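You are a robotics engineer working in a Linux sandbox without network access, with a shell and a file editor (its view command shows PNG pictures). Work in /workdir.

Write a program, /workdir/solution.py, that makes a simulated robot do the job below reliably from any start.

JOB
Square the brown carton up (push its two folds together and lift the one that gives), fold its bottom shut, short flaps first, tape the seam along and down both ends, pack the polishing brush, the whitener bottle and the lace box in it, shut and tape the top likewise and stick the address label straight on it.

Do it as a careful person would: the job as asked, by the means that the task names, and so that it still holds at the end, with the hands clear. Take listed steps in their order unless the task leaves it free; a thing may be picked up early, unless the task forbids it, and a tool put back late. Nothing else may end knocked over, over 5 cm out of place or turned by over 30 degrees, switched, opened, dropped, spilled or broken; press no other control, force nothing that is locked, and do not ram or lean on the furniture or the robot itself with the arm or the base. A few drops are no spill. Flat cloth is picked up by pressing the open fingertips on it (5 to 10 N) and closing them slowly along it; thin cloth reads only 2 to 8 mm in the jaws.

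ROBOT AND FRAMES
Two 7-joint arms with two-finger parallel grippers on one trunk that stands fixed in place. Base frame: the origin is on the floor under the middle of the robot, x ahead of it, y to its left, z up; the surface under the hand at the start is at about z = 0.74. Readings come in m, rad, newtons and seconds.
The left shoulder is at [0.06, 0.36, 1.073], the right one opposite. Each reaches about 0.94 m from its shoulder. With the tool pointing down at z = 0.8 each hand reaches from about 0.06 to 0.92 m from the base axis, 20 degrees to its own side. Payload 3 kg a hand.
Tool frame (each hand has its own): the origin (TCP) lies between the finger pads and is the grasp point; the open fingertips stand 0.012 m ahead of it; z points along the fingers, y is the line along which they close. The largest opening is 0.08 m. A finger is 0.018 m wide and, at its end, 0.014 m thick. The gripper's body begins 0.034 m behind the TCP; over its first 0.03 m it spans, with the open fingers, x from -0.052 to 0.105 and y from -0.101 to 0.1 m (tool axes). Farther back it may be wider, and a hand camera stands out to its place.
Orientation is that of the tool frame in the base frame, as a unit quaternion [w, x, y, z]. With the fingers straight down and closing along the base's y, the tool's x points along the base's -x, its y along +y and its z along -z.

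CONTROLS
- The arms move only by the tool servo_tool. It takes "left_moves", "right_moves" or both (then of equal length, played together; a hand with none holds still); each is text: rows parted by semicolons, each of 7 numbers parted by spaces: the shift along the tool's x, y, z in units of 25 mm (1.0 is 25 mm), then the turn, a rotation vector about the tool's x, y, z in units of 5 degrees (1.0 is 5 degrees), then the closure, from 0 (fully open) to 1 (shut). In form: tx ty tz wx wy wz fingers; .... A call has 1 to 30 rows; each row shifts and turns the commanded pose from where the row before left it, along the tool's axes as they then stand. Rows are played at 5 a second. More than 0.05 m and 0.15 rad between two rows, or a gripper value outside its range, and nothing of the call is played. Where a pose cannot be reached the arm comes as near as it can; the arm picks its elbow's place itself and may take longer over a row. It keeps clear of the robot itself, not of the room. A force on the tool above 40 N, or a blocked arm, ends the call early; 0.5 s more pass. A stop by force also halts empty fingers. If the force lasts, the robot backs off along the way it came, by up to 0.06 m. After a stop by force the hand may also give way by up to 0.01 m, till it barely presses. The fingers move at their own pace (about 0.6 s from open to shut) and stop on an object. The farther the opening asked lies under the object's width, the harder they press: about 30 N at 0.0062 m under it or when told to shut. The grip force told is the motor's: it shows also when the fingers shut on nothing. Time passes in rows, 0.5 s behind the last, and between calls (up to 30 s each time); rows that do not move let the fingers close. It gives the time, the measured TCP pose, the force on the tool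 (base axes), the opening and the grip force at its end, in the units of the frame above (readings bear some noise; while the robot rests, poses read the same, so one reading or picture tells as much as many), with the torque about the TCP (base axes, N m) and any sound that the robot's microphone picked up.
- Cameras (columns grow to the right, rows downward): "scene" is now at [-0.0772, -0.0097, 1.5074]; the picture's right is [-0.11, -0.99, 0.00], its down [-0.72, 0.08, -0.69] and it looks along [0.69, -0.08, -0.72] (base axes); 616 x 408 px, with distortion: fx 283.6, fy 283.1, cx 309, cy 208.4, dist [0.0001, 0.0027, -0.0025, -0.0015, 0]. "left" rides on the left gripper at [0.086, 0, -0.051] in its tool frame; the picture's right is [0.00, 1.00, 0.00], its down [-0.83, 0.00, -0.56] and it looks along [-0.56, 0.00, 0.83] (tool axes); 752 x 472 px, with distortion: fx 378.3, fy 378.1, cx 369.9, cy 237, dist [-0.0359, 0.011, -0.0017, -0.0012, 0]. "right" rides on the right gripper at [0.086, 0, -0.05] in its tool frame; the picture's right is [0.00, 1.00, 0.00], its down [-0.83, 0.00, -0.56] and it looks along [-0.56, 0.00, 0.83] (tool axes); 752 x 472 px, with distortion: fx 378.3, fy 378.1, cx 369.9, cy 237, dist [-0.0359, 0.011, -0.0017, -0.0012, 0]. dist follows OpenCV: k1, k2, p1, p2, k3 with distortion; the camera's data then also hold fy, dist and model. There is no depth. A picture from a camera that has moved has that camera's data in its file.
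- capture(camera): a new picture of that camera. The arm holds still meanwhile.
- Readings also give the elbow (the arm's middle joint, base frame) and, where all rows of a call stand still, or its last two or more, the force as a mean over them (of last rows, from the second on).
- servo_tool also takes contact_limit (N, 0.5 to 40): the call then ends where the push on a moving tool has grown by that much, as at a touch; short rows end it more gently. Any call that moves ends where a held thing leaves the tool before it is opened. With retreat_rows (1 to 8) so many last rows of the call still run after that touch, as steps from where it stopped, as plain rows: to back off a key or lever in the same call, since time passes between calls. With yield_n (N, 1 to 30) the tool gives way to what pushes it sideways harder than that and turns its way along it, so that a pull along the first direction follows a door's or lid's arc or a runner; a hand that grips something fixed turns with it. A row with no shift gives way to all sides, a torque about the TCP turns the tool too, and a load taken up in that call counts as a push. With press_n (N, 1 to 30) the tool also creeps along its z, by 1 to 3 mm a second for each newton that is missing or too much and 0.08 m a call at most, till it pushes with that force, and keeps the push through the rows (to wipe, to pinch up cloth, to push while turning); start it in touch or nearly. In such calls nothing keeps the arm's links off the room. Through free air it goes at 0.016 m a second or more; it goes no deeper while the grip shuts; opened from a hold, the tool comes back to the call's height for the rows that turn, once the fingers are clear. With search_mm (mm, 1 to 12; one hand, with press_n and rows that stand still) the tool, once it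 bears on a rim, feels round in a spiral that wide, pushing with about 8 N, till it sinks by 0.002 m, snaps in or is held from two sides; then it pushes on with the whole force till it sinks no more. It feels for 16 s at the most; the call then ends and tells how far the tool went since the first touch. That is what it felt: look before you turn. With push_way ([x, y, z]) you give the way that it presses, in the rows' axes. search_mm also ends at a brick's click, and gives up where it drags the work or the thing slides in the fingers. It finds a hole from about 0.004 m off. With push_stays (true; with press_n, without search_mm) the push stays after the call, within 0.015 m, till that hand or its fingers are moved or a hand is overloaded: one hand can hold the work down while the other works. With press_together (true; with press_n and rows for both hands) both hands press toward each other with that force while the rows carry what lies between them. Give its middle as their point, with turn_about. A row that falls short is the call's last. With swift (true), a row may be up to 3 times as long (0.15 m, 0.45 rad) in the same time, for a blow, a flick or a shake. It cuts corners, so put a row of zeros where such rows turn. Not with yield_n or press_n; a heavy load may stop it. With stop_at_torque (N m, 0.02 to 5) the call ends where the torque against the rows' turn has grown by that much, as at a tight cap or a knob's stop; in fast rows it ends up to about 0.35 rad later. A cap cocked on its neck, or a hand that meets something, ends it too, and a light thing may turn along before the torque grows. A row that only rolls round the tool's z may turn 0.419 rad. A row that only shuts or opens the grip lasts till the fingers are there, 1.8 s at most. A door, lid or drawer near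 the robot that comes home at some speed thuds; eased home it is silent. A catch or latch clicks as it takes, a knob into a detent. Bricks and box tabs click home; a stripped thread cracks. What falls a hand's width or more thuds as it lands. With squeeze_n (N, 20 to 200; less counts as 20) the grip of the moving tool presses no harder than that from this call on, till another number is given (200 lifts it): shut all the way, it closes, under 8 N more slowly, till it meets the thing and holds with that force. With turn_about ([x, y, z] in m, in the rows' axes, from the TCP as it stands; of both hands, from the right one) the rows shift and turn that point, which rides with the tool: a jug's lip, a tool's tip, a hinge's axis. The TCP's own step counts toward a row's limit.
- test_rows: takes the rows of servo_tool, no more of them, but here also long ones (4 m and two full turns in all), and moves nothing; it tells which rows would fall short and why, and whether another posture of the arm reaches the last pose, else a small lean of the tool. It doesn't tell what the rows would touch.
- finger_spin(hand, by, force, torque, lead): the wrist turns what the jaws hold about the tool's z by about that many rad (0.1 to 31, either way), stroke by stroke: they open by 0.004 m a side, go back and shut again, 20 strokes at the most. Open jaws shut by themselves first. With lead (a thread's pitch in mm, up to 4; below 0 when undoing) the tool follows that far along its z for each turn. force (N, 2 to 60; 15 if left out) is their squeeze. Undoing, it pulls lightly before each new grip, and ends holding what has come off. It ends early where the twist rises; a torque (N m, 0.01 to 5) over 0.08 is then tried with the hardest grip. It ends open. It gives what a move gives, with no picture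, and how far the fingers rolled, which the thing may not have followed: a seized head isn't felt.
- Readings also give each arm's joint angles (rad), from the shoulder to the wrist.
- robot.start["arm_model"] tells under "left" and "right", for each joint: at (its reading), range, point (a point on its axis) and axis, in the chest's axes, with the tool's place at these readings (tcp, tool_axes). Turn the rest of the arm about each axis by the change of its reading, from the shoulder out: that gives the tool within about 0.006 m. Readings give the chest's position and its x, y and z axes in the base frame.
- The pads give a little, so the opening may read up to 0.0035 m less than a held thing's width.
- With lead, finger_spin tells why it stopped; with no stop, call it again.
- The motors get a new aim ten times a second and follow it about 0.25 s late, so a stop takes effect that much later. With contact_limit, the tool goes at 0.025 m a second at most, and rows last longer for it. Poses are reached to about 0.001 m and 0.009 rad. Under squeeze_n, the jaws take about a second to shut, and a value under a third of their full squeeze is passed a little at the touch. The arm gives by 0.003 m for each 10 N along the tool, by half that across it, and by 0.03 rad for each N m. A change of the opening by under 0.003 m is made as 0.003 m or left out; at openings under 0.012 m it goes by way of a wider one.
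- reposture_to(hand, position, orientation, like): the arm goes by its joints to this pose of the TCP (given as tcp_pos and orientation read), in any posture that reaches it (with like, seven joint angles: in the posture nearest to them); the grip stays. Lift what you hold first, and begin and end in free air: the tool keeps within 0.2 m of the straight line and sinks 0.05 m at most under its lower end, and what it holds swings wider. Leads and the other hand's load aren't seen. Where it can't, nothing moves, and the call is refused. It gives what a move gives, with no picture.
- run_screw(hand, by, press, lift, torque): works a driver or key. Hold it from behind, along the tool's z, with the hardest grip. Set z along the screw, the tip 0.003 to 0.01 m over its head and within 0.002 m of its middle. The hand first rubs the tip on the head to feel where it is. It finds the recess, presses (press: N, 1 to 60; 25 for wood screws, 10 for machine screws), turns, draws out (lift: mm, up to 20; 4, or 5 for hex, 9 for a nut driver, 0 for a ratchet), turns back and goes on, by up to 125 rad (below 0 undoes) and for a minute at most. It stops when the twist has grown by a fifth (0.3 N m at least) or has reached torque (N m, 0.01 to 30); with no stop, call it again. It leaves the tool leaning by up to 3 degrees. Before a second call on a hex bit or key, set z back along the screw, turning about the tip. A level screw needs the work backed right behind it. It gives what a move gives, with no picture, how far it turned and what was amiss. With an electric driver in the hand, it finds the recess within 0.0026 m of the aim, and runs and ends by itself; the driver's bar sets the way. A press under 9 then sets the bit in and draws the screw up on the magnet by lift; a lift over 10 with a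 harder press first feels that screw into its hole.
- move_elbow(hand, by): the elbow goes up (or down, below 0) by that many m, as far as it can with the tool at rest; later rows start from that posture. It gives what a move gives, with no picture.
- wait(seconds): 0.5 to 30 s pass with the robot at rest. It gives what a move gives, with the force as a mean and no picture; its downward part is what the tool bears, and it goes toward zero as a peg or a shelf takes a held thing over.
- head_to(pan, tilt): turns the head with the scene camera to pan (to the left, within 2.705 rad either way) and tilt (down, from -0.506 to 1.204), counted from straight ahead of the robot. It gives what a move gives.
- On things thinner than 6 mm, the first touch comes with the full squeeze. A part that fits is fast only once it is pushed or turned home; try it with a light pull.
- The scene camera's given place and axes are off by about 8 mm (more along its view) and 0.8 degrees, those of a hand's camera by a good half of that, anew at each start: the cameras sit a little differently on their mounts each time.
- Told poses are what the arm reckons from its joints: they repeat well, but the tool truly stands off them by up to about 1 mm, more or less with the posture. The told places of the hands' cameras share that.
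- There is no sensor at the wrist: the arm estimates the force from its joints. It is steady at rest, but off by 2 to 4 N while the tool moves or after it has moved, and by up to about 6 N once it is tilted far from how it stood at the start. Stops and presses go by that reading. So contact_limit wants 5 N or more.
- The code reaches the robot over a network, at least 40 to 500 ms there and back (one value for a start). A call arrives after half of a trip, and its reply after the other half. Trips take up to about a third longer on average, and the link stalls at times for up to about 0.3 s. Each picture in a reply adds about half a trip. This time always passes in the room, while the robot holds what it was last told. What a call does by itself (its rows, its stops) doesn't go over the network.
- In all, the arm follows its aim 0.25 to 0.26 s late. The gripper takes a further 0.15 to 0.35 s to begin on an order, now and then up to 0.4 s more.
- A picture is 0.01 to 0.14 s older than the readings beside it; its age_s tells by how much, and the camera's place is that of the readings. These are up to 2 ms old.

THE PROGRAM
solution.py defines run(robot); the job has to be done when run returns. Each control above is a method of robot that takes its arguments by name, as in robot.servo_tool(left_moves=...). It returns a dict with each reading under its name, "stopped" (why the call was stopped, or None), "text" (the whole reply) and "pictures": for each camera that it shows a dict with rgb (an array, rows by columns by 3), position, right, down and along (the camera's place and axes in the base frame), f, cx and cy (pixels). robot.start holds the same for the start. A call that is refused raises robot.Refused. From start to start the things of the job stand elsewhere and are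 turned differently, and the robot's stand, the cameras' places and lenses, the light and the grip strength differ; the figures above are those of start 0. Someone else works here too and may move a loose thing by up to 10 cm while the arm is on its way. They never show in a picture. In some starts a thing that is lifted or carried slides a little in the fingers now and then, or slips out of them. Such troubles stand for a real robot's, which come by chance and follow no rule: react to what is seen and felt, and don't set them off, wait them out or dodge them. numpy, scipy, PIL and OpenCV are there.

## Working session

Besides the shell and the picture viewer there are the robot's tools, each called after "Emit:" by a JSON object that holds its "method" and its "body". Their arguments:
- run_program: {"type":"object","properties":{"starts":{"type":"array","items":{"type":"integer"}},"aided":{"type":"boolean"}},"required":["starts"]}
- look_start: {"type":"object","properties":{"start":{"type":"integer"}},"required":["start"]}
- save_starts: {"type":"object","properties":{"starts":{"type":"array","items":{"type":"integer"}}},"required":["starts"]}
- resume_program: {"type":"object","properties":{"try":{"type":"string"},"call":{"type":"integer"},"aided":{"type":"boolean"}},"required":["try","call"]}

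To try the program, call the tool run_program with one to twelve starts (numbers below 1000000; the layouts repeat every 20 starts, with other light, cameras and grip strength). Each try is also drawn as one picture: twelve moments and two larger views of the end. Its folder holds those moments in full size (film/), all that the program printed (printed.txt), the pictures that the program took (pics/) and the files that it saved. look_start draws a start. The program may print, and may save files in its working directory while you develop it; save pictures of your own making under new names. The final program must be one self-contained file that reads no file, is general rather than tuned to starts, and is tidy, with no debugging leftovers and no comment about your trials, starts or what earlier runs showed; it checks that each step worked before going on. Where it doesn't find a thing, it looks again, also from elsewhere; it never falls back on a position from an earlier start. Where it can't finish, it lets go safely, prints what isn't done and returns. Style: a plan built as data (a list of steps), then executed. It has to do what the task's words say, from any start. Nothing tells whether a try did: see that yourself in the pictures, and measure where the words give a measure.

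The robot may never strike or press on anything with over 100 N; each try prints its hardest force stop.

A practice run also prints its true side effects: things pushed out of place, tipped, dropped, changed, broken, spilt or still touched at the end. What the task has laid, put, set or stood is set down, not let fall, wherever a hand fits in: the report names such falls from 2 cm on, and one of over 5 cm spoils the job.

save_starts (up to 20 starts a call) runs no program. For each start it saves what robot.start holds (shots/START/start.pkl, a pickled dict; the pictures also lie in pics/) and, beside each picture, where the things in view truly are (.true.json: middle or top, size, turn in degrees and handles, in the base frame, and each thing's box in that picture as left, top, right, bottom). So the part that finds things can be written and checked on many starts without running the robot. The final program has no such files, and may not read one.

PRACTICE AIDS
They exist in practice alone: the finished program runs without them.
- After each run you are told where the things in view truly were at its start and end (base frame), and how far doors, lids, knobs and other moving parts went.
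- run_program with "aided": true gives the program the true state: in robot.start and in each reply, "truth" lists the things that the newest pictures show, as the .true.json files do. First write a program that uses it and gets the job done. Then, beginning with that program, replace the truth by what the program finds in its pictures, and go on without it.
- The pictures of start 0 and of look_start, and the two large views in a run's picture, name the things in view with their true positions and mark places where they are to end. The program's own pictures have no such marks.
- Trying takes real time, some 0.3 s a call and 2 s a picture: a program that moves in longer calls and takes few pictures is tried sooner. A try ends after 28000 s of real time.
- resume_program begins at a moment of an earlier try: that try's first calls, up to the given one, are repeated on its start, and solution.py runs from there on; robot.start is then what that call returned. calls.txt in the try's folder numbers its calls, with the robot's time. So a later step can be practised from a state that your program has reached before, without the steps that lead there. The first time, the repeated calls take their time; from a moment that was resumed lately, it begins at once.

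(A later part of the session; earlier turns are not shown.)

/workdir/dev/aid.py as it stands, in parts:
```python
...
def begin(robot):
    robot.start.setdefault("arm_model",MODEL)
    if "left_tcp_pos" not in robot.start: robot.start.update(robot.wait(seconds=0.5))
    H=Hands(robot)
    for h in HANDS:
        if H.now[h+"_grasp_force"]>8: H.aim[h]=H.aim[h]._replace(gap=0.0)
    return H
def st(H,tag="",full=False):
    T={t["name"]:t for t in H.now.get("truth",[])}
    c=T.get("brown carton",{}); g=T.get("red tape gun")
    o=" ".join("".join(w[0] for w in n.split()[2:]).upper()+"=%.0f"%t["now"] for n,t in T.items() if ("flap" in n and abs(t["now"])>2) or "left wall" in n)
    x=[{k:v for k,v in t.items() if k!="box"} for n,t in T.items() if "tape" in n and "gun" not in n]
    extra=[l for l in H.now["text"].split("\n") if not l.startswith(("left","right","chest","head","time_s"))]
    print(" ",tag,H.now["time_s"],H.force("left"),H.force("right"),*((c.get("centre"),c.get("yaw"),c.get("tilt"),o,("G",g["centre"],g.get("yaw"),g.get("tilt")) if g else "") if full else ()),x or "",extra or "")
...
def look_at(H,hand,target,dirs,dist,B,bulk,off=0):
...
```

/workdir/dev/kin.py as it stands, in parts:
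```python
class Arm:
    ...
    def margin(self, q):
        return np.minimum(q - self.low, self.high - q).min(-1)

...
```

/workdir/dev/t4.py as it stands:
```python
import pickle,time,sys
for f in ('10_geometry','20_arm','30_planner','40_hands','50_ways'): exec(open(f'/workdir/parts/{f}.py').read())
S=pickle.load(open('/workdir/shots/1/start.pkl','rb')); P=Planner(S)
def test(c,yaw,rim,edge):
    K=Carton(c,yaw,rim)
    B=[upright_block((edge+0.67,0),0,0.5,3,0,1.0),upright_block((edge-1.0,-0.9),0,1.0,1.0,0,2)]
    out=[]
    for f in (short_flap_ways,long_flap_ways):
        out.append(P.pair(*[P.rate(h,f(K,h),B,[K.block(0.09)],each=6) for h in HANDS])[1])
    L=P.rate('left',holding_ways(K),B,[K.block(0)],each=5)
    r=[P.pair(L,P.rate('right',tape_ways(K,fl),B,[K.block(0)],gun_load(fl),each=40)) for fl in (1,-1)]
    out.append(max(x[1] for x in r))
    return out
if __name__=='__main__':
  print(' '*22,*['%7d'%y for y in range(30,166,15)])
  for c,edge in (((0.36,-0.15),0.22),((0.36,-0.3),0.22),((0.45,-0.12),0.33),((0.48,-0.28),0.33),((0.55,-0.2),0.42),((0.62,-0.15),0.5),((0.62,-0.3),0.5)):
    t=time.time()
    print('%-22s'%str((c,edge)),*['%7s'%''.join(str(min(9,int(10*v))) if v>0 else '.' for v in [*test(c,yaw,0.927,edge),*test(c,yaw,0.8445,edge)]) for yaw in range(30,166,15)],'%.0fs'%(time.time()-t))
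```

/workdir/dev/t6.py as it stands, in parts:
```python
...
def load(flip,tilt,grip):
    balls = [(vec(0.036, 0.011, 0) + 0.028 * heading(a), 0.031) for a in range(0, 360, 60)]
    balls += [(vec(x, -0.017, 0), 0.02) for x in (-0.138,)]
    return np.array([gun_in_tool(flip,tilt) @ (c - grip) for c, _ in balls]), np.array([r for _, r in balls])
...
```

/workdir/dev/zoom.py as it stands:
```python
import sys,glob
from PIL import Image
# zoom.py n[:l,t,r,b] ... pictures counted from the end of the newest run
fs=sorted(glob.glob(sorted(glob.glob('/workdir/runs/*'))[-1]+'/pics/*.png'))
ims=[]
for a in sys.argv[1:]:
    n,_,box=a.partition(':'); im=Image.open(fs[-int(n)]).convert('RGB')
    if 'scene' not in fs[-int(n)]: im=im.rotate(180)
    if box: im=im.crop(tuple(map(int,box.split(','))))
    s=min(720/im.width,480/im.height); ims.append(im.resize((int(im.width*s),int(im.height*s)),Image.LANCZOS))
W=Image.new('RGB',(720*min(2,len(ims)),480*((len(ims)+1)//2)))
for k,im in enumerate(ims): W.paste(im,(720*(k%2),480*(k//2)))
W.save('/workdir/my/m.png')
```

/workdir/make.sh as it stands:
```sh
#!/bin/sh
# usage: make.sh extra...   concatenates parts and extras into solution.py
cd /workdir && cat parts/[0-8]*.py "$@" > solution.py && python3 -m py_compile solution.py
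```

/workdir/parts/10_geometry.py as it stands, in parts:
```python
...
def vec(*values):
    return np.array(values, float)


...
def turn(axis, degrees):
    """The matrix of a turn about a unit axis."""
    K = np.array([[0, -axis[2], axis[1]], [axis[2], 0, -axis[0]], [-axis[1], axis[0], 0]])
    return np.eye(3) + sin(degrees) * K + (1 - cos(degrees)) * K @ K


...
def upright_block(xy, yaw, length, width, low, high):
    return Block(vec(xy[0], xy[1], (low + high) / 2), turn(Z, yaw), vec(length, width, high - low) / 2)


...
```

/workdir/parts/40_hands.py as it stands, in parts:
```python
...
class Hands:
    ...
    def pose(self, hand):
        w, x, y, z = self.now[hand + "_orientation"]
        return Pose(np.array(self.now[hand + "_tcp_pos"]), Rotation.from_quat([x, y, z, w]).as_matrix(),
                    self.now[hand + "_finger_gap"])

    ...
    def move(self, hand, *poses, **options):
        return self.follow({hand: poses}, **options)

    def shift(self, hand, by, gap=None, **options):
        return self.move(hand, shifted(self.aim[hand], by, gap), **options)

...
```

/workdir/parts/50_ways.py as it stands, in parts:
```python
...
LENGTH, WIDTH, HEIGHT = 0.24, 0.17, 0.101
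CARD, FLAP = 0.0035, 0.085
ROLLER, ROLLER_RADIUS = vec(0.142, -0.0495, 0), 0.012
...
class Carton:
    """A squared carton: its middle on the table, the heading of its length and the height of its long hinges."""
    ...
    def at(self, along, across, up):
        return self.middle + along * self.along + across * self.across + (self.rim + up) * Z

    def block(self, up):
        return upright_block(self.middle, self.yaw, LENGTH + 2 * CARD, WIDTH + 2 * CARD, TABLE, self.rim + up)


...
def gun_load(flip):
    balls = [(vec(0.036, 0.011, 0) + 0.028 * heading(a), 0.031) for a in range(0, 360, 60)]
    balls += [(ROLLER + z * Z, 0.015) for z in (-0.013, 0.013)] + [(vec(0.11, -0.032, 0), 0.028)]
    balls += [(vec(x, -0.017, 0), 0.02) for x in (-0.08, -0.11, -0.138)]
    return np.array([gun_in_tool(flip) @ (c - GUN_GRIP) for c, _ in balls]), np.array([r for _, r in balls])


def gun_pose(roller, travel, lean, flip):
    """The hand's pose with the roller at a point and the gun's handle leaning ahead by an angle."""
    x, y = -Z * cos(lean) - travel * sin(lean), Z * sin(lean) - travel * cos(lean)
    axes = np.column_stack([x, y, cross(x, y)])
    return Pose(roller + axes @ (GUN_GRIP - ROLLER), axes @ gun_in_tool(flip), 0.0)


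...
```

Emit:
{"method": "resume_program", "body": {"try": "024_start1", "call": 69, "aided": true}}

```text
start 1: the program ran to its end; ended at 263 s after 47 calls; force stops 0; side effects: wj carton back bottom is still touched; wj carton front bottom is still touched; wj gun is still touched; picture: runs/027_start1/film.png
truly, at the start (base frame, m): brown carton middle [0.48, -0.065, 0.742], turned -90.0 degrees; polishing brush middle [0.415, 0.125, 0.759], turned 0.0 degrees; brown carton inside top [0.435, -0.065, 0.828], turned -90.0 degrees; whitener bottle middle [0.387, 0.207, 0.775], turned 10.0 degrees; lace box middle [0.353, 0.321, 0.755], turned 67.0 degrees; address label middle [0.59, 0.18, 0.815], turned -90.0 degrees; brown carton back top flap middle [0.574, -0.235, 0.752], turned to 0.0 degrees (shut 90.0, open 0.0); steel rod middle [0.505, 0.452, 0.762], turned 0.0 degrees; brown carton back wall middle [0.48, -0.235, 0.752], turned to 178.0 degrees (shut 90.0, open 0.0); steel rod middle [0.505, 0.486, 0.762], turned 0.0 degrees; label feeder middle [0.616, 0.18, 0.777], turned -90.0 degrees; steel rod middle [0.505, 0.52, 0.762], turned 0.0 degrees; brown carton back bottom flap middle [0.386, -0.235, 0.752], turned to 0.0 degrees (shut 90.0, open 0.0); brown carton front top flap middle [0.574, -0.065, 0.742], turned to 0.0 degrees (shut 90.0, open 0.0); steel rod middle [0.505, 0.554, 0.762], turned 0.0 degrees; brown carton left top flap middle [0.57, -0.03, 0.749], turned to 0.0 degrees (shut 90.0, open 0.0)
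truly, at the end (base frame, m): brown carton middle [0.418, -0.168, 0.876], turned -44.0 degrees; polishing brush middle [0.415, 0.125, 0.759], turned 0.0 degrees; brown carton inside top [0.478, -0.106, 0.921], turned -44.0 degrees; whitener bottle middle [0.387, 0.207, 0.775], turned 10.0 degrees; lace box middle [0.353, 0.321, 0.755], turned 67.0 degrees; brown carton left bottom flap middle [0.422, -0.054, 0.917], turned to 98.2 degrees (shut 90.0, open 0.0); brown carton front bottom flap middle [0.448, -0.137, 0.926], turned to 90.4 degrees (shut 90.0, open 0.0); red tape gun middle [0.394, -0.364, 1.254], turned 44.0 degrees; brown carton left wall middle [0.393, -0.023, 0.876], turned to 87.7 degrees (shut 90.0, open 0.0); brown carton back bottom flap middle [0.513, -0.079, 0.927], turned to 90.5 degrees (shut 90.0, open 0.0); brown carton back wall middle [0.543, -0.048, 0.876], turned to 92.3 degrees (shut 90.0, open 0.0); brown carton right bottom flap middle [0.538, -0.162, 0.916], turned to 98.7 degrees (shut 90.0, open 0.0); brown carton left top flap middle [0.393, -0.022, 0.786], turned to -1.3 degrees (shut 90.0, open 0.0); brown carton front top flap middle [0.413, -0.173, 0.782], turned to -9.3 degrees (shut 90.0, open 0.0); brown carton right wall middle [0.568, -0.192, 0.876], turned to 87.7 degrees (shut 90.0, open 0.0); leaflet middle [0.849, -0.15, 0.873], turned -90.0 degrees
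truly, parts that move: brown carton back top flap turns from 90 (shut) to 0 (open) degrees: 0 at the start, 0 to 0 on the way, 0 at the end; brown carton back wall turns from 90 (shut) to 0 (open) degrees: 178 at the start, 92.3 to 178 on the way, 92.3 at the end; brown carton back bottom flap turns from 90 (shut) to 0 (open) degrees: 0 at the start, 0 to 90.5 on the way, 90.5 at the end; brown carton front top flap turns from 90 (shut) to 0 (open) degrees: 0 at the start, -13 to 1 on the way, -9.3 at the end; brown carton left top flap turns from 90 (shut) to 0 (open) degrees: 0 at the start, -1.3 to 0 on the way, -1.3 at the end; brown carton left bottom flap turns from 90 (shut) to 0 (open) degrees: 98.2 at the start, 98.2 to 98.2 on the way, 98.2 at the end; brown carton front bottom flap turns from 90 (shut) to 0 (open) degrees: 88.8 at the start, 88.8 to 90.5 on the way, 90.4 at the end; brown carton left wall turns from 90 (shut) to 0 (open) degrees: 87.7 at the start, 87.7 to 87.7 on the way, 87.7 at the end
  left 159.0 [-1.7  0.7 15.7] [ 0.8 -0.9 -4.6]  
  free 162.3 [-1.5  1.1 15.8] [ 1.4 -0.3 -4.1]  
  press 166.9 [-1.6  1.1 15.8] [ 3.  -3.8 -3.9]  
    in by 0.002849815559244829 [-0.45, -0.63, 0.06]
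  rolled 170.7 [-1.6  1.  15.8] [ 2.3 -2.8 -5.5]  
    in by 0.0038397650529060044 0.022
  off 172.3 [-3.3  1.8 17.3] [-0.7 -0.4 -4.7]  
  free 176.4 [-1.6  0.6 15.8] [ 1.  -1.4 -3.6]  
  press 181.0 [-1.9  1.3 15.9] [ 4.1 -4.2 -4.1]  
    in by -0.005080544912435814 [-0.43, -0.38, -0.18]
  rolled 184.7 [-1.7  1.  15.9] [ 2.8 -2.6 -6.3]  ['heard: rip']
    in by -0.0016864323627403866 0.022
  off 187.0 [-1.7  0.7 15.8] [-1.2 -1.3 -4.9]  ['heard: snap']
  free 191.1 [-1.5  1.1 15.8] [ 3.7 -4.8 -0.4]  
  press 195.5 [-2.6  3.2 16.1] [ 2.5 -4.1  0.7]  
    in by -0.003691198092389592 [-0.47, -0.65, -0.26]
  rolled 199.3 [-2.5  3.5 16.1] [ 2.1 -1.6 -6.8]  
    in by -0.0001556641864568517 0.022
  off 201.6 [-2.6  2.7 16.1] [ 0.1 -0.3 -4.6]  
129
  free 217.9 [-2.4  2.4 16.1] [-2.6 -0.7 -2.6]  
  press 223.2 [-2.   2.9 16. ] [-4.  -1.4 -2.9]  
    in by 0.003626370977442999 [-0.62, 0.45, -0.28]
  rolled 227.0 [-0.5  4.  15.6] [-3.4 -2.3 -1.6]  
    in by 0.004616320471104174 0.022
  off 228.4 [-1.2  2.6 15.6] [-0.8  0.5 -1.3]  
  up 230.1 [-0.6  0.4 15. ] [-1.7 -0.6 -3.5]  
114
  free 233.4 [-1.2  0.5 15.6] [-1.8 -0.9 -2.3]  
  press 238.1 [-0.8  0.7 15.5] [-2.8 -0.1 -1.7]  
    in by 0.002474141586618284 [-0.66, 0.13, -0.17]
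  rolled 241.9 [-0.8 -0.6 14.5] [-1.9 -0.5 -1.8]  
    in by -0.001414945709907731 0.022
  off 243.2 [ 0.1  0.  14. ] [-0.5  0.9 -2.3]  
  up 245.2 [-0.4 -0.6 14.3] [-1.7 -0.5 -3.5]  
101
  free 248.3 [-0.5 -0.3 14.5] [-2.2  1.3 -2.2]  
  press 253.1 [-0.8 -0.4 14.6] [-2.3 -0.1 -2.5]  
    in by 0.0036278600621720545 [-0.31, -0.06, -0.15]
  rolled 256.8 [ 6.6  5.5 12.8] [-9.6 -8.8 10.8]  
    in by 0.0017893824310870174 0.022
  off 258.3 [-0.7 -0.5 14.1] [-0.2  1.4 -2.8]  
  up 260.1 [-0.9 -0.8 14. ] [-2.3  0.3 -2.8]
```

```bash
cd /workdir && python3 dev/zoom.py 2 1:240,130,420,280
```

```text
(no output)
```

View /workdir/my/m.png

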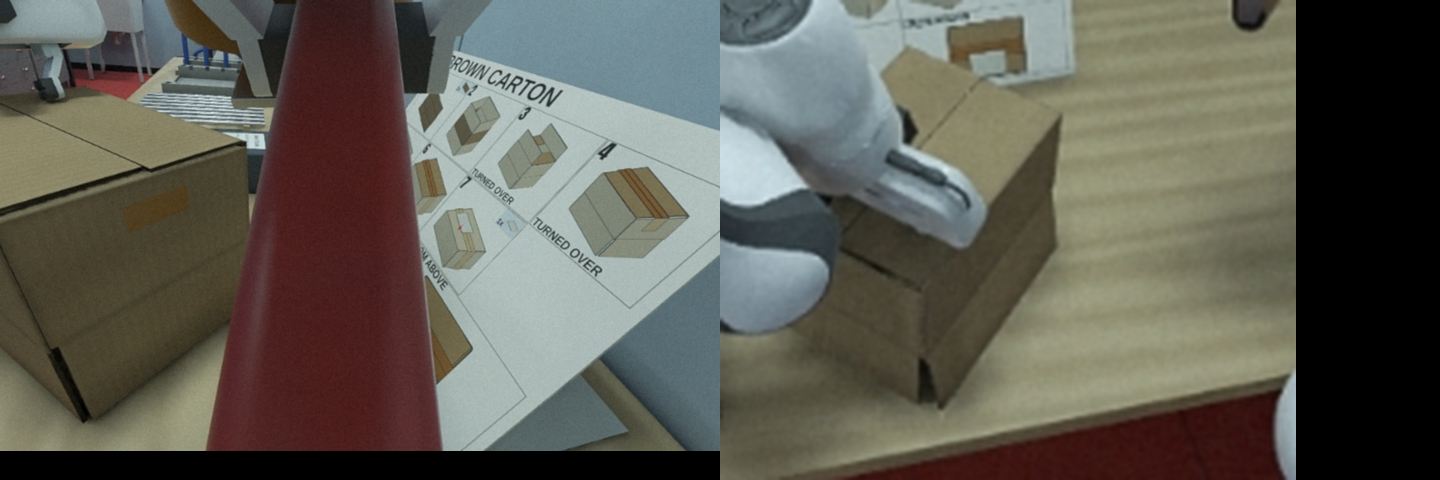

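```bash
cd /workdir && cat > dev/exp.py <<'EOF'

def run(robot):
    H=begin(robot); P=H.planner
    K=Carton((0.470,-0.1195),135,0.927)
    H.load["right"]=gun_load(1)
    H.aim["left"]=H.aim["left"]._replace(gap=0.056)
    H.shift("left",-0.005*Z,hold=2); st(H,"left")
    B=[upright_block((0.33+0.67,0),0,0.5,3,0,1.0),upright_block((0.33-1.0,-0.9),0,1.0,1.0,0,2)]
    end,r=LENGTH/2+CARD,ROLLER_RADIUS
    def stroke(G,way,line):
        H.move("right",G(0.02,line[0][1]),hold=2); st(H,"free")
        for d,z in line:
            H.move("right",G(-d,z),step=0.005); st(H,"d%.3f z%.3f in %.4f"%(d,z,(H.pose("right").p-G(0,z).p)@way)); 
        H.move("right",G(0.08,z)); st(H,"off")
    for across,lean,line in ((0.056,0,[(0.012,-0.07),(0.012,-0.05),(0.012,-0.03),(0.012,-0.01)]),(0,0,[(0.01,-0.09),(0.01,-0.08),(0.01,-0.07),(0.01,-0.06),(0.01,-0.05),(0.01,-0.04),(0.01,-0.03)])):
        G=lambda d,z: gun_pose(K.at(-end-r-d,across,CARD+z),K.along,lean,1)
        H.move("right",G(0.07,-0.03))
        stroke(G,K.along,line)
    H.shift("right",vec(0,-0.05,0.15))
    look_at(H,"right",K.at(-0.12,0,-0.04),[turn(Z,s)@K.along-0.6*Z for s in (-30,0,30)],0.25,B,[K.block(0)],35)
EOF
./make.sh dev/aid.py dev/exp.py
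```

```text
(no output)
```

Emit:
{"method": "resume_program", "body": {"try": "024_start1", "call": 69, "aided": true}}

```text
start 1: the program ran to its end; ended at 201 s after 23 calls; force stops 0; side effects: wj carton back bottom is still touched; wj carton front bottom is still touched; wj gun is still touched; picture: runs/028_start1/film.png
truly, at the start (base frame, m): brown carton middle [0.48, -0.065, 0.742], turned -90.0 degrees; polishing brush middle [0.415, 0.125, 0.759], turned 0.0 degrees; brown carton inside top [0.435, -0.065, 0.828], turned -90.0 degrees; whitener bottle middle [0.387, 0.207, 0.775], turned 10.0 degrees; lace box middle [0.353, 0.321, 0.755], turned 67.0 degrees; address label middle [0.59, 0.18, 0.815], turned -90.0 degrees; brown carton back top flap middle [0.574, -0.235, 0.752], turned to 0.0 degrees (shut 90.0, open 0.0); steel rod middle [0.505, 0.452, 0.762], turned 0.0 degrees; brown carton back wall middle [0.48, -0.235, 0.752], turned to 178.0 degrees (shut 90.0, open 0.0); steel rod middle [0.505, 0.486, 0.762], turned 0.0 degrees; label feeder middle [0.616, 0.18, 0.777], turned -90.0 degrees; steel rod middle [0.505, 0.52, 0.762], turned 0.0 degrees; brown carton back bottom flap middle [0.386, -0.235, 0.752], turned to 0.0 degrees (shut 90.0, open 0.0); brown carton front top flap middle [0.574, -0.065, 0.742], turned to 0.0 degrees (shut 90.0, open 0.0); steel rod middle [0.505, 0.554, 0.762], turned 0.0 degrees; brown carton left top flap middle [0.57, -0.03, 0.749], turned to 0.0 degrees (shut 90.0, open 0.0)
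truly, at the end (base frame, m): brown carton middle [0.407, -0.179, 0.876], turned -45.0 degrees; polishing brush middle [0.415, 0.125, 0.759], turned 0.0 degrees; brown carton inside top [0.468, -0.117, 0.921], turned -45.0 degrees; whitener bottle middle [0.387, 0.207, 0.775], turned 10.0 degrees; lace box middle [0.353, 0.321, 0.755], turned 67.0 degrees; brown carton left bottom flap middle [0.413, -0.065, 0.917], turned to 98.2 degrees (shut 90.0, open 0.0); red tape gun middle [0.593, -0.271, 1.045], turned 105.0 degrees; brown carton left wall middle [0.384, -0.034, 0.876], turned to 87.7 degrees (shut 90.0, open 0.0); brown carton front bottom flap middle [0.437, -0.148, 0.927], turned to 90.5 degrees (shut 90.0, open 0.0); brown carton back bottom flap middle [0.503, -0.091, 0.927], turned to 90.5 degrees (shut 90.0, open 0.0); brown carton back wall middle [0.534, -0.06, 0.876], turned to 92.3 degrees (shut 90.0, open 0.0); brown carton right bottom flap middle [0.528, -0.174, 0.917], turned to 98.7 degrees (shut 90.0, open 0.0); brown carton left top flap middle [0.383, -0.033, 0.787], turned to -1.3 degrees (shut 90.0, open 0.0); brown carton front top flap middle [0.407, -0.179, 0.783], turned to 0.6 degrees (shut 90.0, open 0.0); brown carton right wall middle [0.557, -0.205, 0.876], turned to 87.7 degrees (shut 90.0, open 0.0); brown carton right top flap middle [0.557, -0.205, 0.787], turned to 0.3 degrees (shut 90.0, open 0.0)
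truly, parts that move: brown carton back top flap turns from 90 (shut) to 0 (open) degrees: 0 at the start, 0 to 0 on the way, 0 at the end; brown carton back wall turns from 90 (shut) to 0 (open) degrees: 178 at the start, 92.3 to 178 on the way, 92.3 at the end; brown carton back bottom flap turns from 90 (shut) to 0 (open) degrees: 0 at the start, 0 to 90.5 on the way, 90.5 at the end; brown carton front top flap turns from 90 (shut) to 0 (open) degrees: 0 at the start, 0 to 0.7 on the way, 0.6 at the end; brown carton left top flap turns from 90 (shut) to 0 (open) degrees: 0 at the start, -1.3 to 0 on the way, -1.3 at the end; brown carton left bottom flap turns from 90 (shut) to 0 (open) degrees: 98.2 at the start, 98.2 to 98.2 on the way, 98.2 at the end; brown carton front bottom flap turns from 90 (shut) to 0 (open) degrees: 88.8 at the start, 88.8 to 90.5 on the way, 90.5 at the end; brown carton left wall turns from 90 (shut) to 0 (open) degrees: 87.7 at the start, 87.7 to 87.7 on the way, 87.7 at the end
  left 159.0 [-1.7  0.7 15.7] [ 0.8 -0.9 -4.6]  
  free 162.3 [-1.6  0.6 15.8] [ 1.1  0.  -4.5]  
  d0.012 z-0.070 in 0.0109 164.8 [-1.6  1.5 15.9] [ 4.8 -5.4 -3.8]  
  d0.012 z-0.050 in 0.0118 166.5 [-1.4  1.2 15.6] [ 3.  -4.1 -5.6]  
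  d0.012 z-0.030 in 0.0114 168.3 [-1.4  1.3 15.8] [ 2.5 -4.4 -5.7]  
  d0.012 z-0.010 in 0.0112 170.1 [-1.7  1.3 15.9] [ 4.4 -4.2 -5.5]  
  off 171.7 [-1.9  1.4 16.2] [-0.1  0.1 -4.2]  
  free 175.7 [-1.2  1.1 15.9] [ 0.7 -1.3 -3.4]  
  d0.010 z-0.090 in 0.0081 177.9 [-1.5  1.5 15.8] [ 4.4 -6.1 -4.3]  
  d0.010 z-0.080 in 0.0083 179.2 [-1.4  1.3 15.9] [ 3.7 -4.2 -5.9]  
  d0.010 z-0.070 in 0.0085 180.6 [-1.6  1.6 16. ] [ 3.6 -3.7 -5.4]  
  d0.010 z-0.060 in 0.0090 181.9 [-1.8  1.6 16.2] [ 4.8 -4.6 -4.8]  
  d0.010 z-0.050 in 0.0089 183.3 [-1.5  1.2 15.8] [ 4.2 -4.  -6.8]  ['heard: rip']
  d0.010 z-0.040 in 0.0089 184.7 [-2.2  1.4 16.4] [ 4.2 -4.2 -5.5]  ['heard: rip']
  d0.010 z-0.030 in 0.0085 186.0 [-1.1  1.3 15.7] [ 1.6 -4.9 -5.6]  
  off 188.4 [-1.4  1.2 16. ] [-0.7 -1.7 -3.7]
```

```bash
cd /workdir && python3 dev/zoom.py 1
```

```text
(no output)
```

View /workdir/my/m.png

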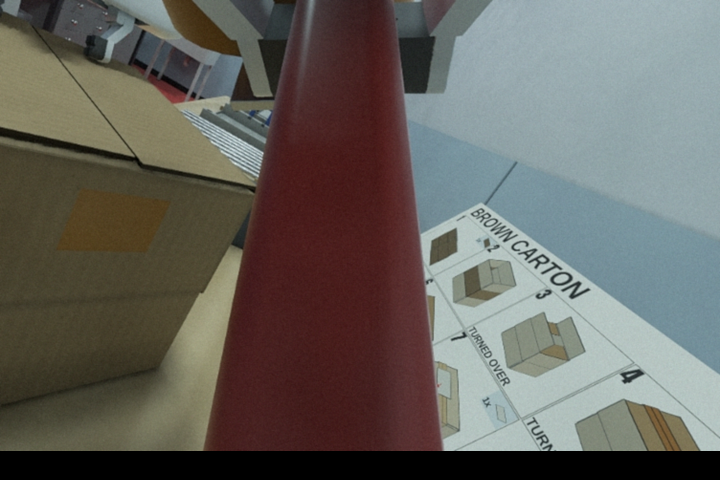

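```bash
cd /workdir
cat dev/ortho.py
```

```text
import pickle,numpy as np,cv2,json
def proj(p,P):
    d=P-p['position']; z=d@p['along']; x=d@p['right']/z; y=d@p['down']/z
    k1,k2,p1,p2,k3=p['dist']; r2=x*x+y*y; k=1+k1*r2+k2*r2*r2+k3*r2**3
    u=x*k+2*p1*x*y+p2*(r2+2*x*x); v=y*k+p1*(r2+2*y*y)+2*p2*x*y
    return np.stack([p['f']*u+p['cx'],p['fy']*v+p['cy']],-1)
def ortho(p,x0,x1,y0,y1,res,z=0.745):
    X,Y=np.meshgrid(np.arange(x1,x0,-res),np.arange(y1,y0,-res),indexing='ij')
    uv=proj(p,np.stack([X,Y,np.full_like(X,z)],-1)).astype(np.float32)
    return cv2.remap(p['rgb'],uv[...,0],uv[...,1],cv2.INTER_LINEAR)
if __name__=='__main__':
    res=0.003; ims=[]
    for s in range(20):
        d=pickle.load(open(f'shots/{s}/start.pkl','rb'))
        im=ortho(d['pictures']['scene'],0,0.95,-0.8,0.45,res).copy()
        px=lambda x,y:(int((0.45-y)/res),int((0.95-x)/res))
        for y in(0.36,-0.36): cv2.circle(im,px(0.06,y),int(0.07/res),(255,0,0),1)
        for x in(0.3,0.5,0.7):
            for y in(0.2,0,-0.2,-0.4): cv2.circle(im,px(x,y),1,(0,0,255),-1)
        cv2.putText(im,str(s),(5,20),0,0.7,(255,255,0),2); ims.append(im)
    W=np.vstack([np.hstack(ims[i*4:i*4+4]) for i in range(5)])
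    cv2.imwrite('my/ortho.png',W[...,::-1])
```

View /workdir/my/ortho.png

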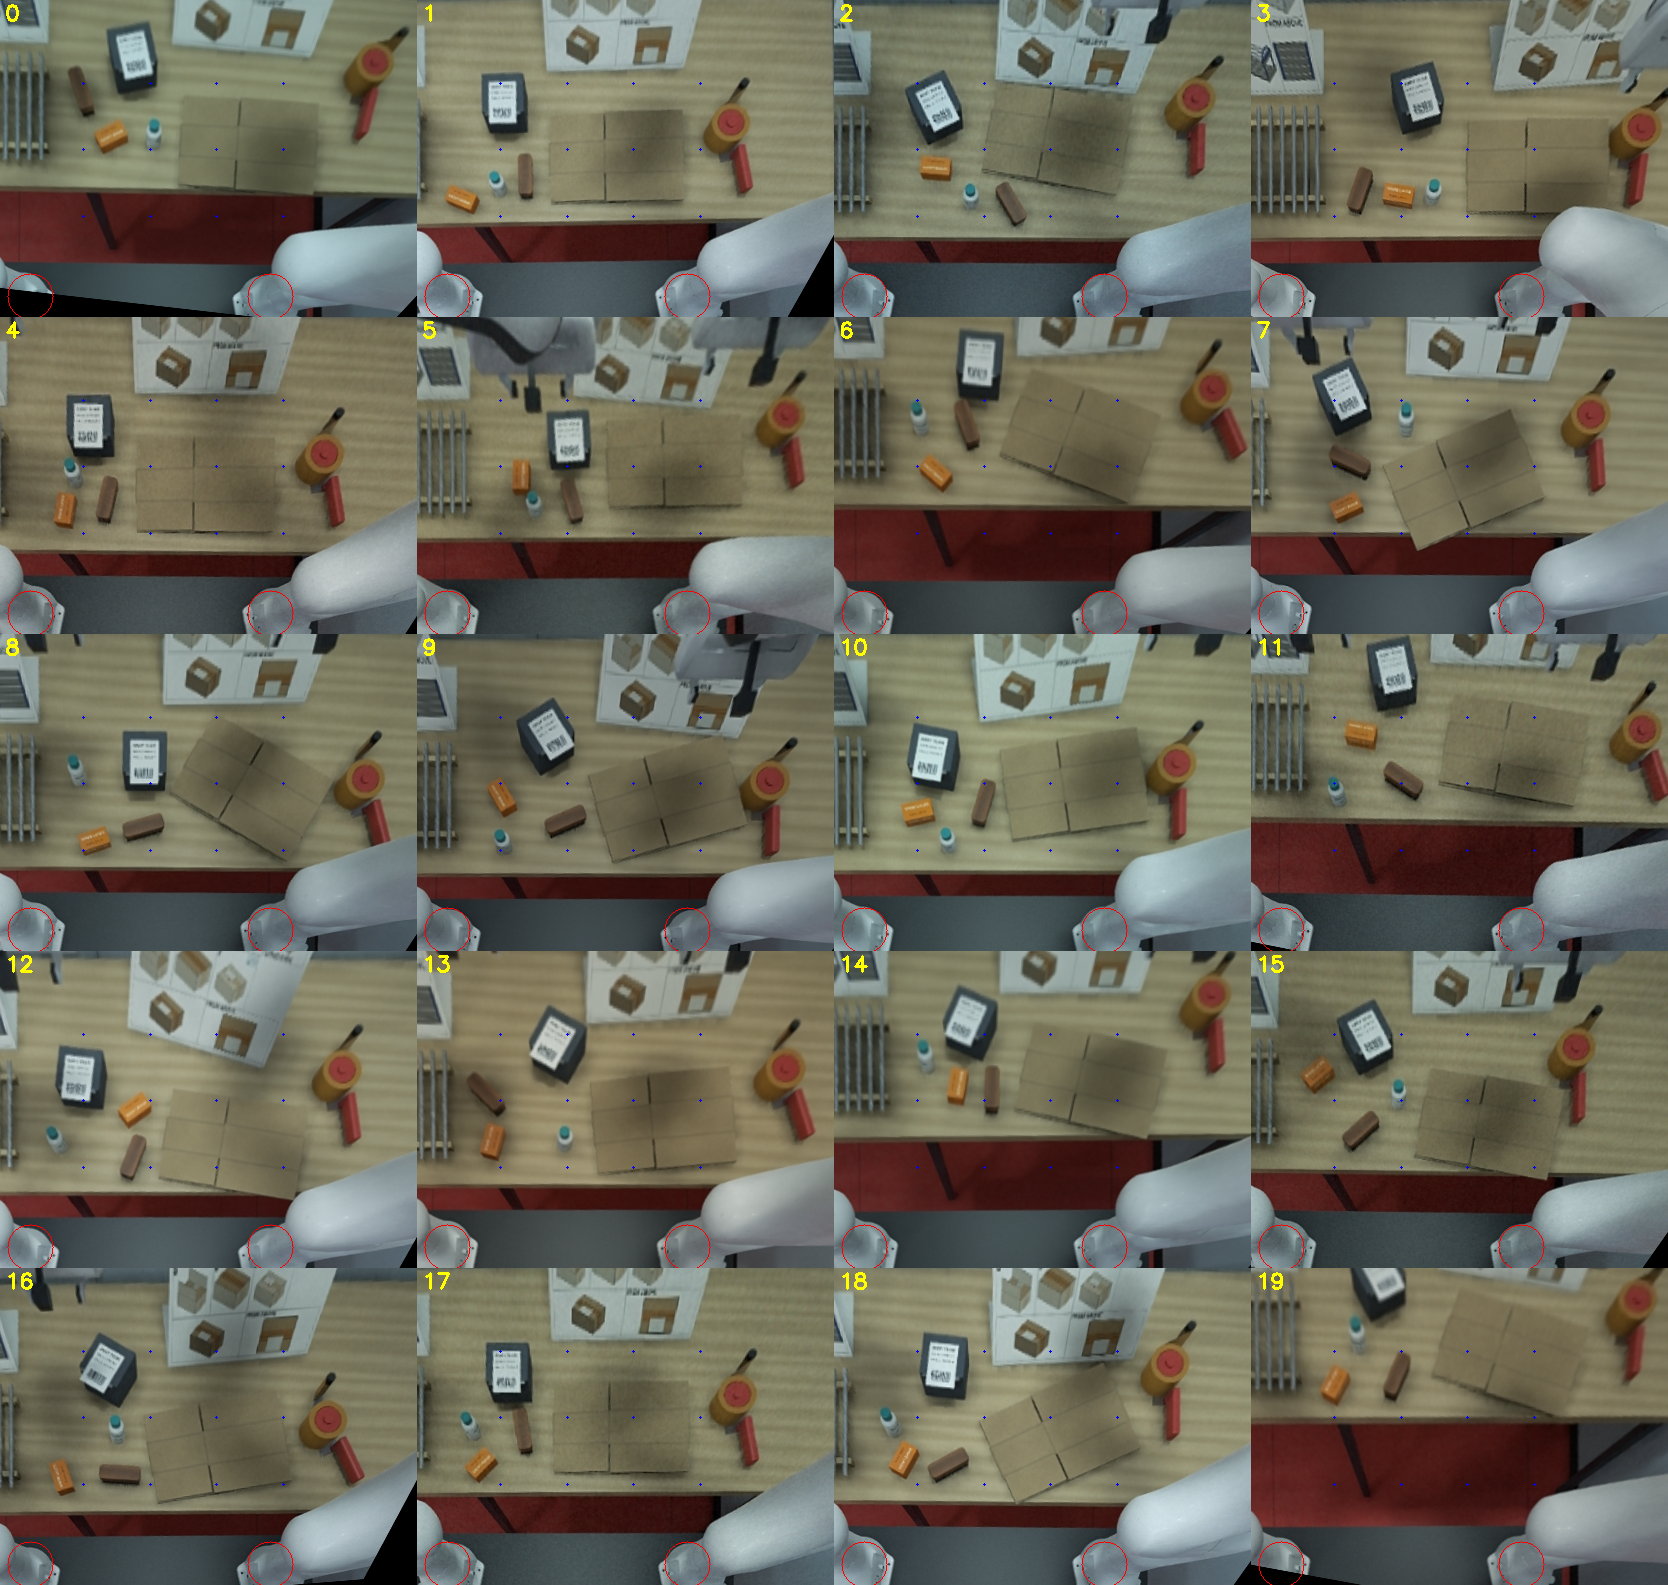

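```bash
cd /workdir
cat > solution.py <<'EOF'
def run(robot):
    for pan in (-1.2,-2.3):
        r=robot.head_to(pan=pan,tilt=0.6)
        print(list(r.get("pictures",{})))
EOF
```

```text
(no output)
```

Emit:
{"method": "run_program", "body": {"starts": [1,19,2], "aided": true}}

```text
start 1: the program ran to its end; ended at 5 s after 2 calls; force stops 0; side effects: none; picture: runs/029_start1/film.png
truly, at the start (base frame, m): brown carton middle [0.48, -0.065, 0.742], turned -90.0 degrees; polishing brush middle [0.415, 0.125, 0.759], turned 0.0 degrees; brown carton inside top [0.435, -0.065, 0.828], turned -90.0 degrees; whitener bottle middle [0.387, 0.207, 0.775], turned 10.0 degrees; lace box middle [0.353, 0.321, 0.755], turned 67.0 degrees; address label middle [0.59, 0.18, 0.815], turned -90.0 degrees; brown carton back top flap middle [0.574, -0.235, 0.752], turned to 0.0 degrees (shut 90.0, open 0.0); steel rod middle [0.505, 0.452, 0.762], turned 0.0 degrees; brown carton back wall middle [0.48, -0.235, 0.752], turned to 178.0 degrees (shut 90.0, open 0.0); steel rod middle [0.505, 0.486, 0.762], turned 0.0 degrees; label feeder middle [0.616, 0.18, 0.777], turned -90.0 degrees; steel rod middle [0.505, 0.52, 0.762], turned 0.0 degrees; brown carton back bottom flap middle [0.386, -0.235, 0.752], turned to 0.0 degrees (shut 90.0, open 0.0); brown carton front top flap middle [0.574, -0.065, 0.742], turned to 0.0 degrees (shut 90.0, open 0.0); steel rod middle [0.505, 0.554, 0.762], turned 0.0 degrees; brown carton left top flap middle [0.57, -0.03, 0.749], turned to 0.0 degrees (shut 90.0, open 0.0)
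truly, at the end (base frame, m): brown carton middle [0.48, -0.065, 0.742], turned -90.0 degrees; polishing brush middle [0.415, 0.125, 0.759], turned 0.0 degrees; address label middle [0.59, 0.18, 0.815], turned -90.0 degrees; brown carton back top flap middle [0.574, -0.235, 0.752], turned to 0.0 degrees (shut 90.0, open 0.0); steel rod middle [0.505, 0.452, 0.762], turned 0.0 degrees; brown carton back wall middle [0.48, -0.235, 0.752], turned to 178.0 degrees (shut 90.0, open 0.0); steel rod middle [0.505, 0.486, 0.762], turned 0.0 degrees; label feeder middle [0.616, 0.18, 0.777], turned -90.0 degrees; steel rod middle [0.505, 0.52, 0.762], turned 0.0 degrees; brown carton front top flap middle [0.574, -0.065, 0.742], turned to 0.0 degrees (shut 90.0, open 0.0); steel rod middle [0.505, 0.554, 0.762], turned 0.0 degrees; brown carton left top flap middle [0.57, -0.03, 0.749], turned to 0.0 degrees (shut 90.0, open 0.0); brown carton left wall middle [0.48, -0.03, 0.749], turned to 2.0 degrees (shut 90.0, open 0.0); leaflet middle [0.849, -0.15, 0.873], turned -90.0 degrees; steel rod middle [0.505, 0.588, 0.762], turned 0.0 degrees; rod rest middle [0.505, 0.57, 0.751], turned -90.0 degrees
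truly, parts that move: brown carton back top flap turns from 90 (shut) to 0 (open) degrees: 0 at the start, 0 to 0 on the way, 0 at the end; brown carton back wall turns from 90 (shut) to 0 (open) degrees: 178 at the start, 178 to 178 on the way, 178 at the end; brown carton back bottom flap turns from 90 (shut) to 0 (open) degrees: 0 at the start, 0 to 0 on the way, 0 at the end; brown carton front top flap turns from 90 (shut) to 0 (open) degrees: 0 at the start, 0 to 0 on the way, 0 at the end; brown carton left top flap turns from 90 (shut) to 0 (open) degrees: 0 at the start, 0 to 0 on the way, 0 at the end; brown carton left wall turns from 90 (shut) to 0 (open) degrees: 2 at the start, 2 to 2 on the way, 2 at the end
[]
[]

start 19: the program ran to its end; ended at 4 s after 2 calls; force stops 0; side effects: none; picture: runs/029_start19/film.png
truly, at the start (base frame, m): brown carton middle [0.699, -0.255, 0.742], turned -109.0 degrees; polishing brush middle [0.588, 0.001, 0.759], turned 156.0 degrees; brown carton inside top [0.657, -0.24, 0.828], turned -109.0 degrees; whitener bottle middle [0.693, 0.112, 0.775], turned 93.0 degrees; lace box middle [0.569, 0.181, 0.755], turned -29.0 degrees; address label middle [0.814, 0.037, 0.815], turned -63.0 degrees; steel rod middle [0.705, 0.302, 0.762], turned 0.0 degrees; steel rod middle [0.705, 0.336, 0.762], turned 0.0 degrees; steel rod middle [0.705, 0.37, 0.762], turned 0.0 degrees; brown carton back bottom flap middle [0.556, -0.386, 0.752], turned to 0.0 degrees (shut 90.0, open 0.0); steel rod middle [0.705, 0.404, 0.762], turned 0.0 degrees; brown carton front bottom flap middle [0.61, -0.225, 0.742], turned to 0.0 degrees (shut 90.0, open 0.0); brown carton left bottom flap middle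 [0.625, -0.193, 0.749], turned to 0.0 degrees (shut 90.0, open 0.0); brown carton back wall middle [0.645, -0.416, 0.752], turned to 178.0 degrees (shut 90.0, open 0.0); rod rest middle [0.705, 0.42, 0.751], turned -90.0 degrees; steel rod middle [0.705, 0.438, 0.762], turned 0.0 degrees
truly, at the end (base frame, m): brown carton middle [0.699, -0.255, 0.742], turned -109.0 degrees; polishing brush middle [0.588, 0.001, 0.759], turned 156.0 degrees; brown carton inside top [0.657, -0.24, 0.828], turned -109.0 degrees; whitener bottle middle [0.693, 0.112, 0.775], turned 93.0 degrees; lace box middle [0.569, 0.181, 0.755], turned -29.0 degrees; address label middle [0.814, 0.037, 0.815], turned -63.0 degrees; steel rod middle [0.705, 0.302, 0.762], turned 0.0 degrees; steel rod middle [0.705, 0.336, 0.762], turned 0.0 degrees; steel rod middle [0.705, 0.37, 0.762], turned 0.0 degrees; brown carton back bottom flap middle [0.556, -0.386, 0.752], turned to 0.0 degrees (shut 90.0, open 0.0); steel rod middle [0.705, 0.404, 0.762], turned 0.0 degrees; brown carton front bottom flap middle [0.61, -0.225, 0.742], turned to 0.0 degrees (shut 90.0, open 0.0); brown carton left bottom flap middle [0.625, -0.193, 0.749], turned to 0.0 degrees (shut 90.0, open 0.0); brown carton back wall middle [0.645, -0.416, 0.752], turned to 178.0 degrees (shut 90.0, open 0.0); rod rest middle [0.705, 0.42, 0.751], turned -90.0 degrees; steel rod middle [0.705, 0.438, 0.762], turned 0.0 degrees
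truly, parts that move: brown carton back bottom flap turns from 90 (shut) to 0 (open) degrees: 0 at the start, 0 to 0 on the way, 0 at the end; brown carton front bottom flap turns from 90 (shut) to 0 (open) degrees: 0 at the start, 0 to 0 on the way, 0 at the end; brown carton left bottom flap turns from 90 (shut) to 0 (open) degrees: 0 at the start, 0 to 0 on the way, 0 at the end; brown carton back wall turns from 90 (shut) to 0 (open) degrees: 178 at the start, 178 to 178 on the way, 178 at the end
[]
[]

start 2: the program ran to its end; ended at 4 s after 2 calls; force stops 0; side effects: none; picture: runs/029_start2/film.png
truly, at the start (base frame, m): brown carton middle [0.549, -0.132, 0.742], turned -101.0 degrees; polishing brush middle [0.326, -0.078, 0.759], turned 30.0 degrees; brown carton inside top [0.505, -0.124, 0.828], turned -101.0 degrees; whitener bottle middle [0.342, 0.037, 0.775], turned -2.0 degrees; lace box middle [0.434, 0.14, 0.755], turned 85.0 degrees; address label middle [0.561, 0.125, 0.815], turned -64.0 degrees; brown carton back wall middle [0.517, -0.299, 0.752], turned to 178.0 degrees (shut 90.0, open 0.0); brown carton back top flap middle [0.61, -0.317, 0.752], turned to 0.0 degrees (shut 90.0, open 0.0); brown carton back bottom flap middle [0.425, -0.282, 0.752], turned to 0.0 degrees (shut 90.0, open 0.0); label feeder middle [0.585, 0.137, 0.777], turned -64.0 degrees; leaflet middle [0.783, -0.251, 0.873], turned -96.0 degrees; brown carton front top flap middle [0.641, -0.15, 0.742], turned to 0.0 degrees (shut 90.0, open 0.0); brown carton left wall middle [0.555, -0.098, 0.749], turned to 2.0 degrees (shut 90.0, open 0.0); brown carton front bottom flap middle [0.456, -0.115, 0.742], turned to 0.0 degrees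 (shut 90.0, open 0.0); brown carton left top flap middle [0.644, -0.114, 0.749], turned to 0.0 degrees (shut 90.0, open 0.0); brown carton left bottom flap middle [0.467, -0.081, 0.749], turned to 0.0 degrees (shut 90.0, open 0.0)
truly, at the end (base frame, m): brown carton middle [0.549, -0.132, 0.742], turned -101.0 degrees; brown carton inside top [0.505, -0.124, 0.828], turned -101.0 degrees; address label middle [0.561, 0.125, 0.815], turned -64.0 degrees; brown carton back wall middle [0.517, -0.299, 0.752], turned to 178.0 degrees (shut 90.0, open 0.0); brown carton back top flap middle [0.61, -0.317, 0.752], turned to 0.0 degrees (shut 90.0, open 0.0); brown carton back bottom flap middle [0.425, -0.282, 0.752], turned to 0.0 degrees (shut 90.0, open 0.0); label feeder middle [0.585, 0.137, 0.777], turned -64.0 degrees; leaflet middle [0.783, -0.251, 0.873], turned -96.0 degrees; brown carton front top flap middle [0.641, -0.15, 0.742], turned to 0.0 degrees (shut 90.0, open 0.0); brown carton left wall middle [0.555, -0.098, 0.749], turned to 2.0 degrees (shut 90.0, open 0.0); brown carton front bottom flap middle [0.456, -0.115, 0.742], turned to 0.0 degrees (shut 90.0, open 0.0); brown carton left top flap middle [0.644, -0.114, 0.749], turned to 0.0 degrees (shut 90.0, open 0.0); brown carton left bottom flap middle [0.467, -0.081, 0.749], turned to 0.0 degrees (shut 90.0, open 0.0); steel rod middle [0.455, 0.352, 0.762], turned 0.0 degrees; steel rod middle [0.455, 0.386, 0.762], turned 0.0 degrees; steel rod middle [0.455, 0.42, 0.762], turned 0.0 degrees
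truly, parts that move: brown carton back wall turns from 90 (shut) to 0 (open) degrees: 178 at the start, 178 to 178 on the way, 178 at the end; brown carton back top flap turns from 90 (shut) to 0 (open) degrees: 0 at the start, 0 to 0 on the way, 0 at the end; brown carton back bottom flap turns from 90 (shut) to 0 (open) degrees: 0 at the start, 0 to 0 on the way, 0 at the end; brown carton front top flap turns from 90 (shut) to 0 (open) degrees: 0 at the start, 0 to 0 on the way, 0 at the end; brown carton left wall turns from 90 (shut) to 0 (open) degrees: 2 at the start, 2 to 2 on the way, 2 at the end; brown carton front bottom flap turns from 90 (shut) to 0 (open) degrees: 0 at the start, 0 to 0 on the way, 0 at the end; brown carton left top flap turns from 90 (shut) to 0 (open) degrees: 0 at the start, 0 to 0 on the way, 0 at the end; brown carton left bottom flap turns from 90 (shut) to 0 (open) degrees: 0 at the start, 0 to 0 on the way, 0 at the end
[]
[]
```

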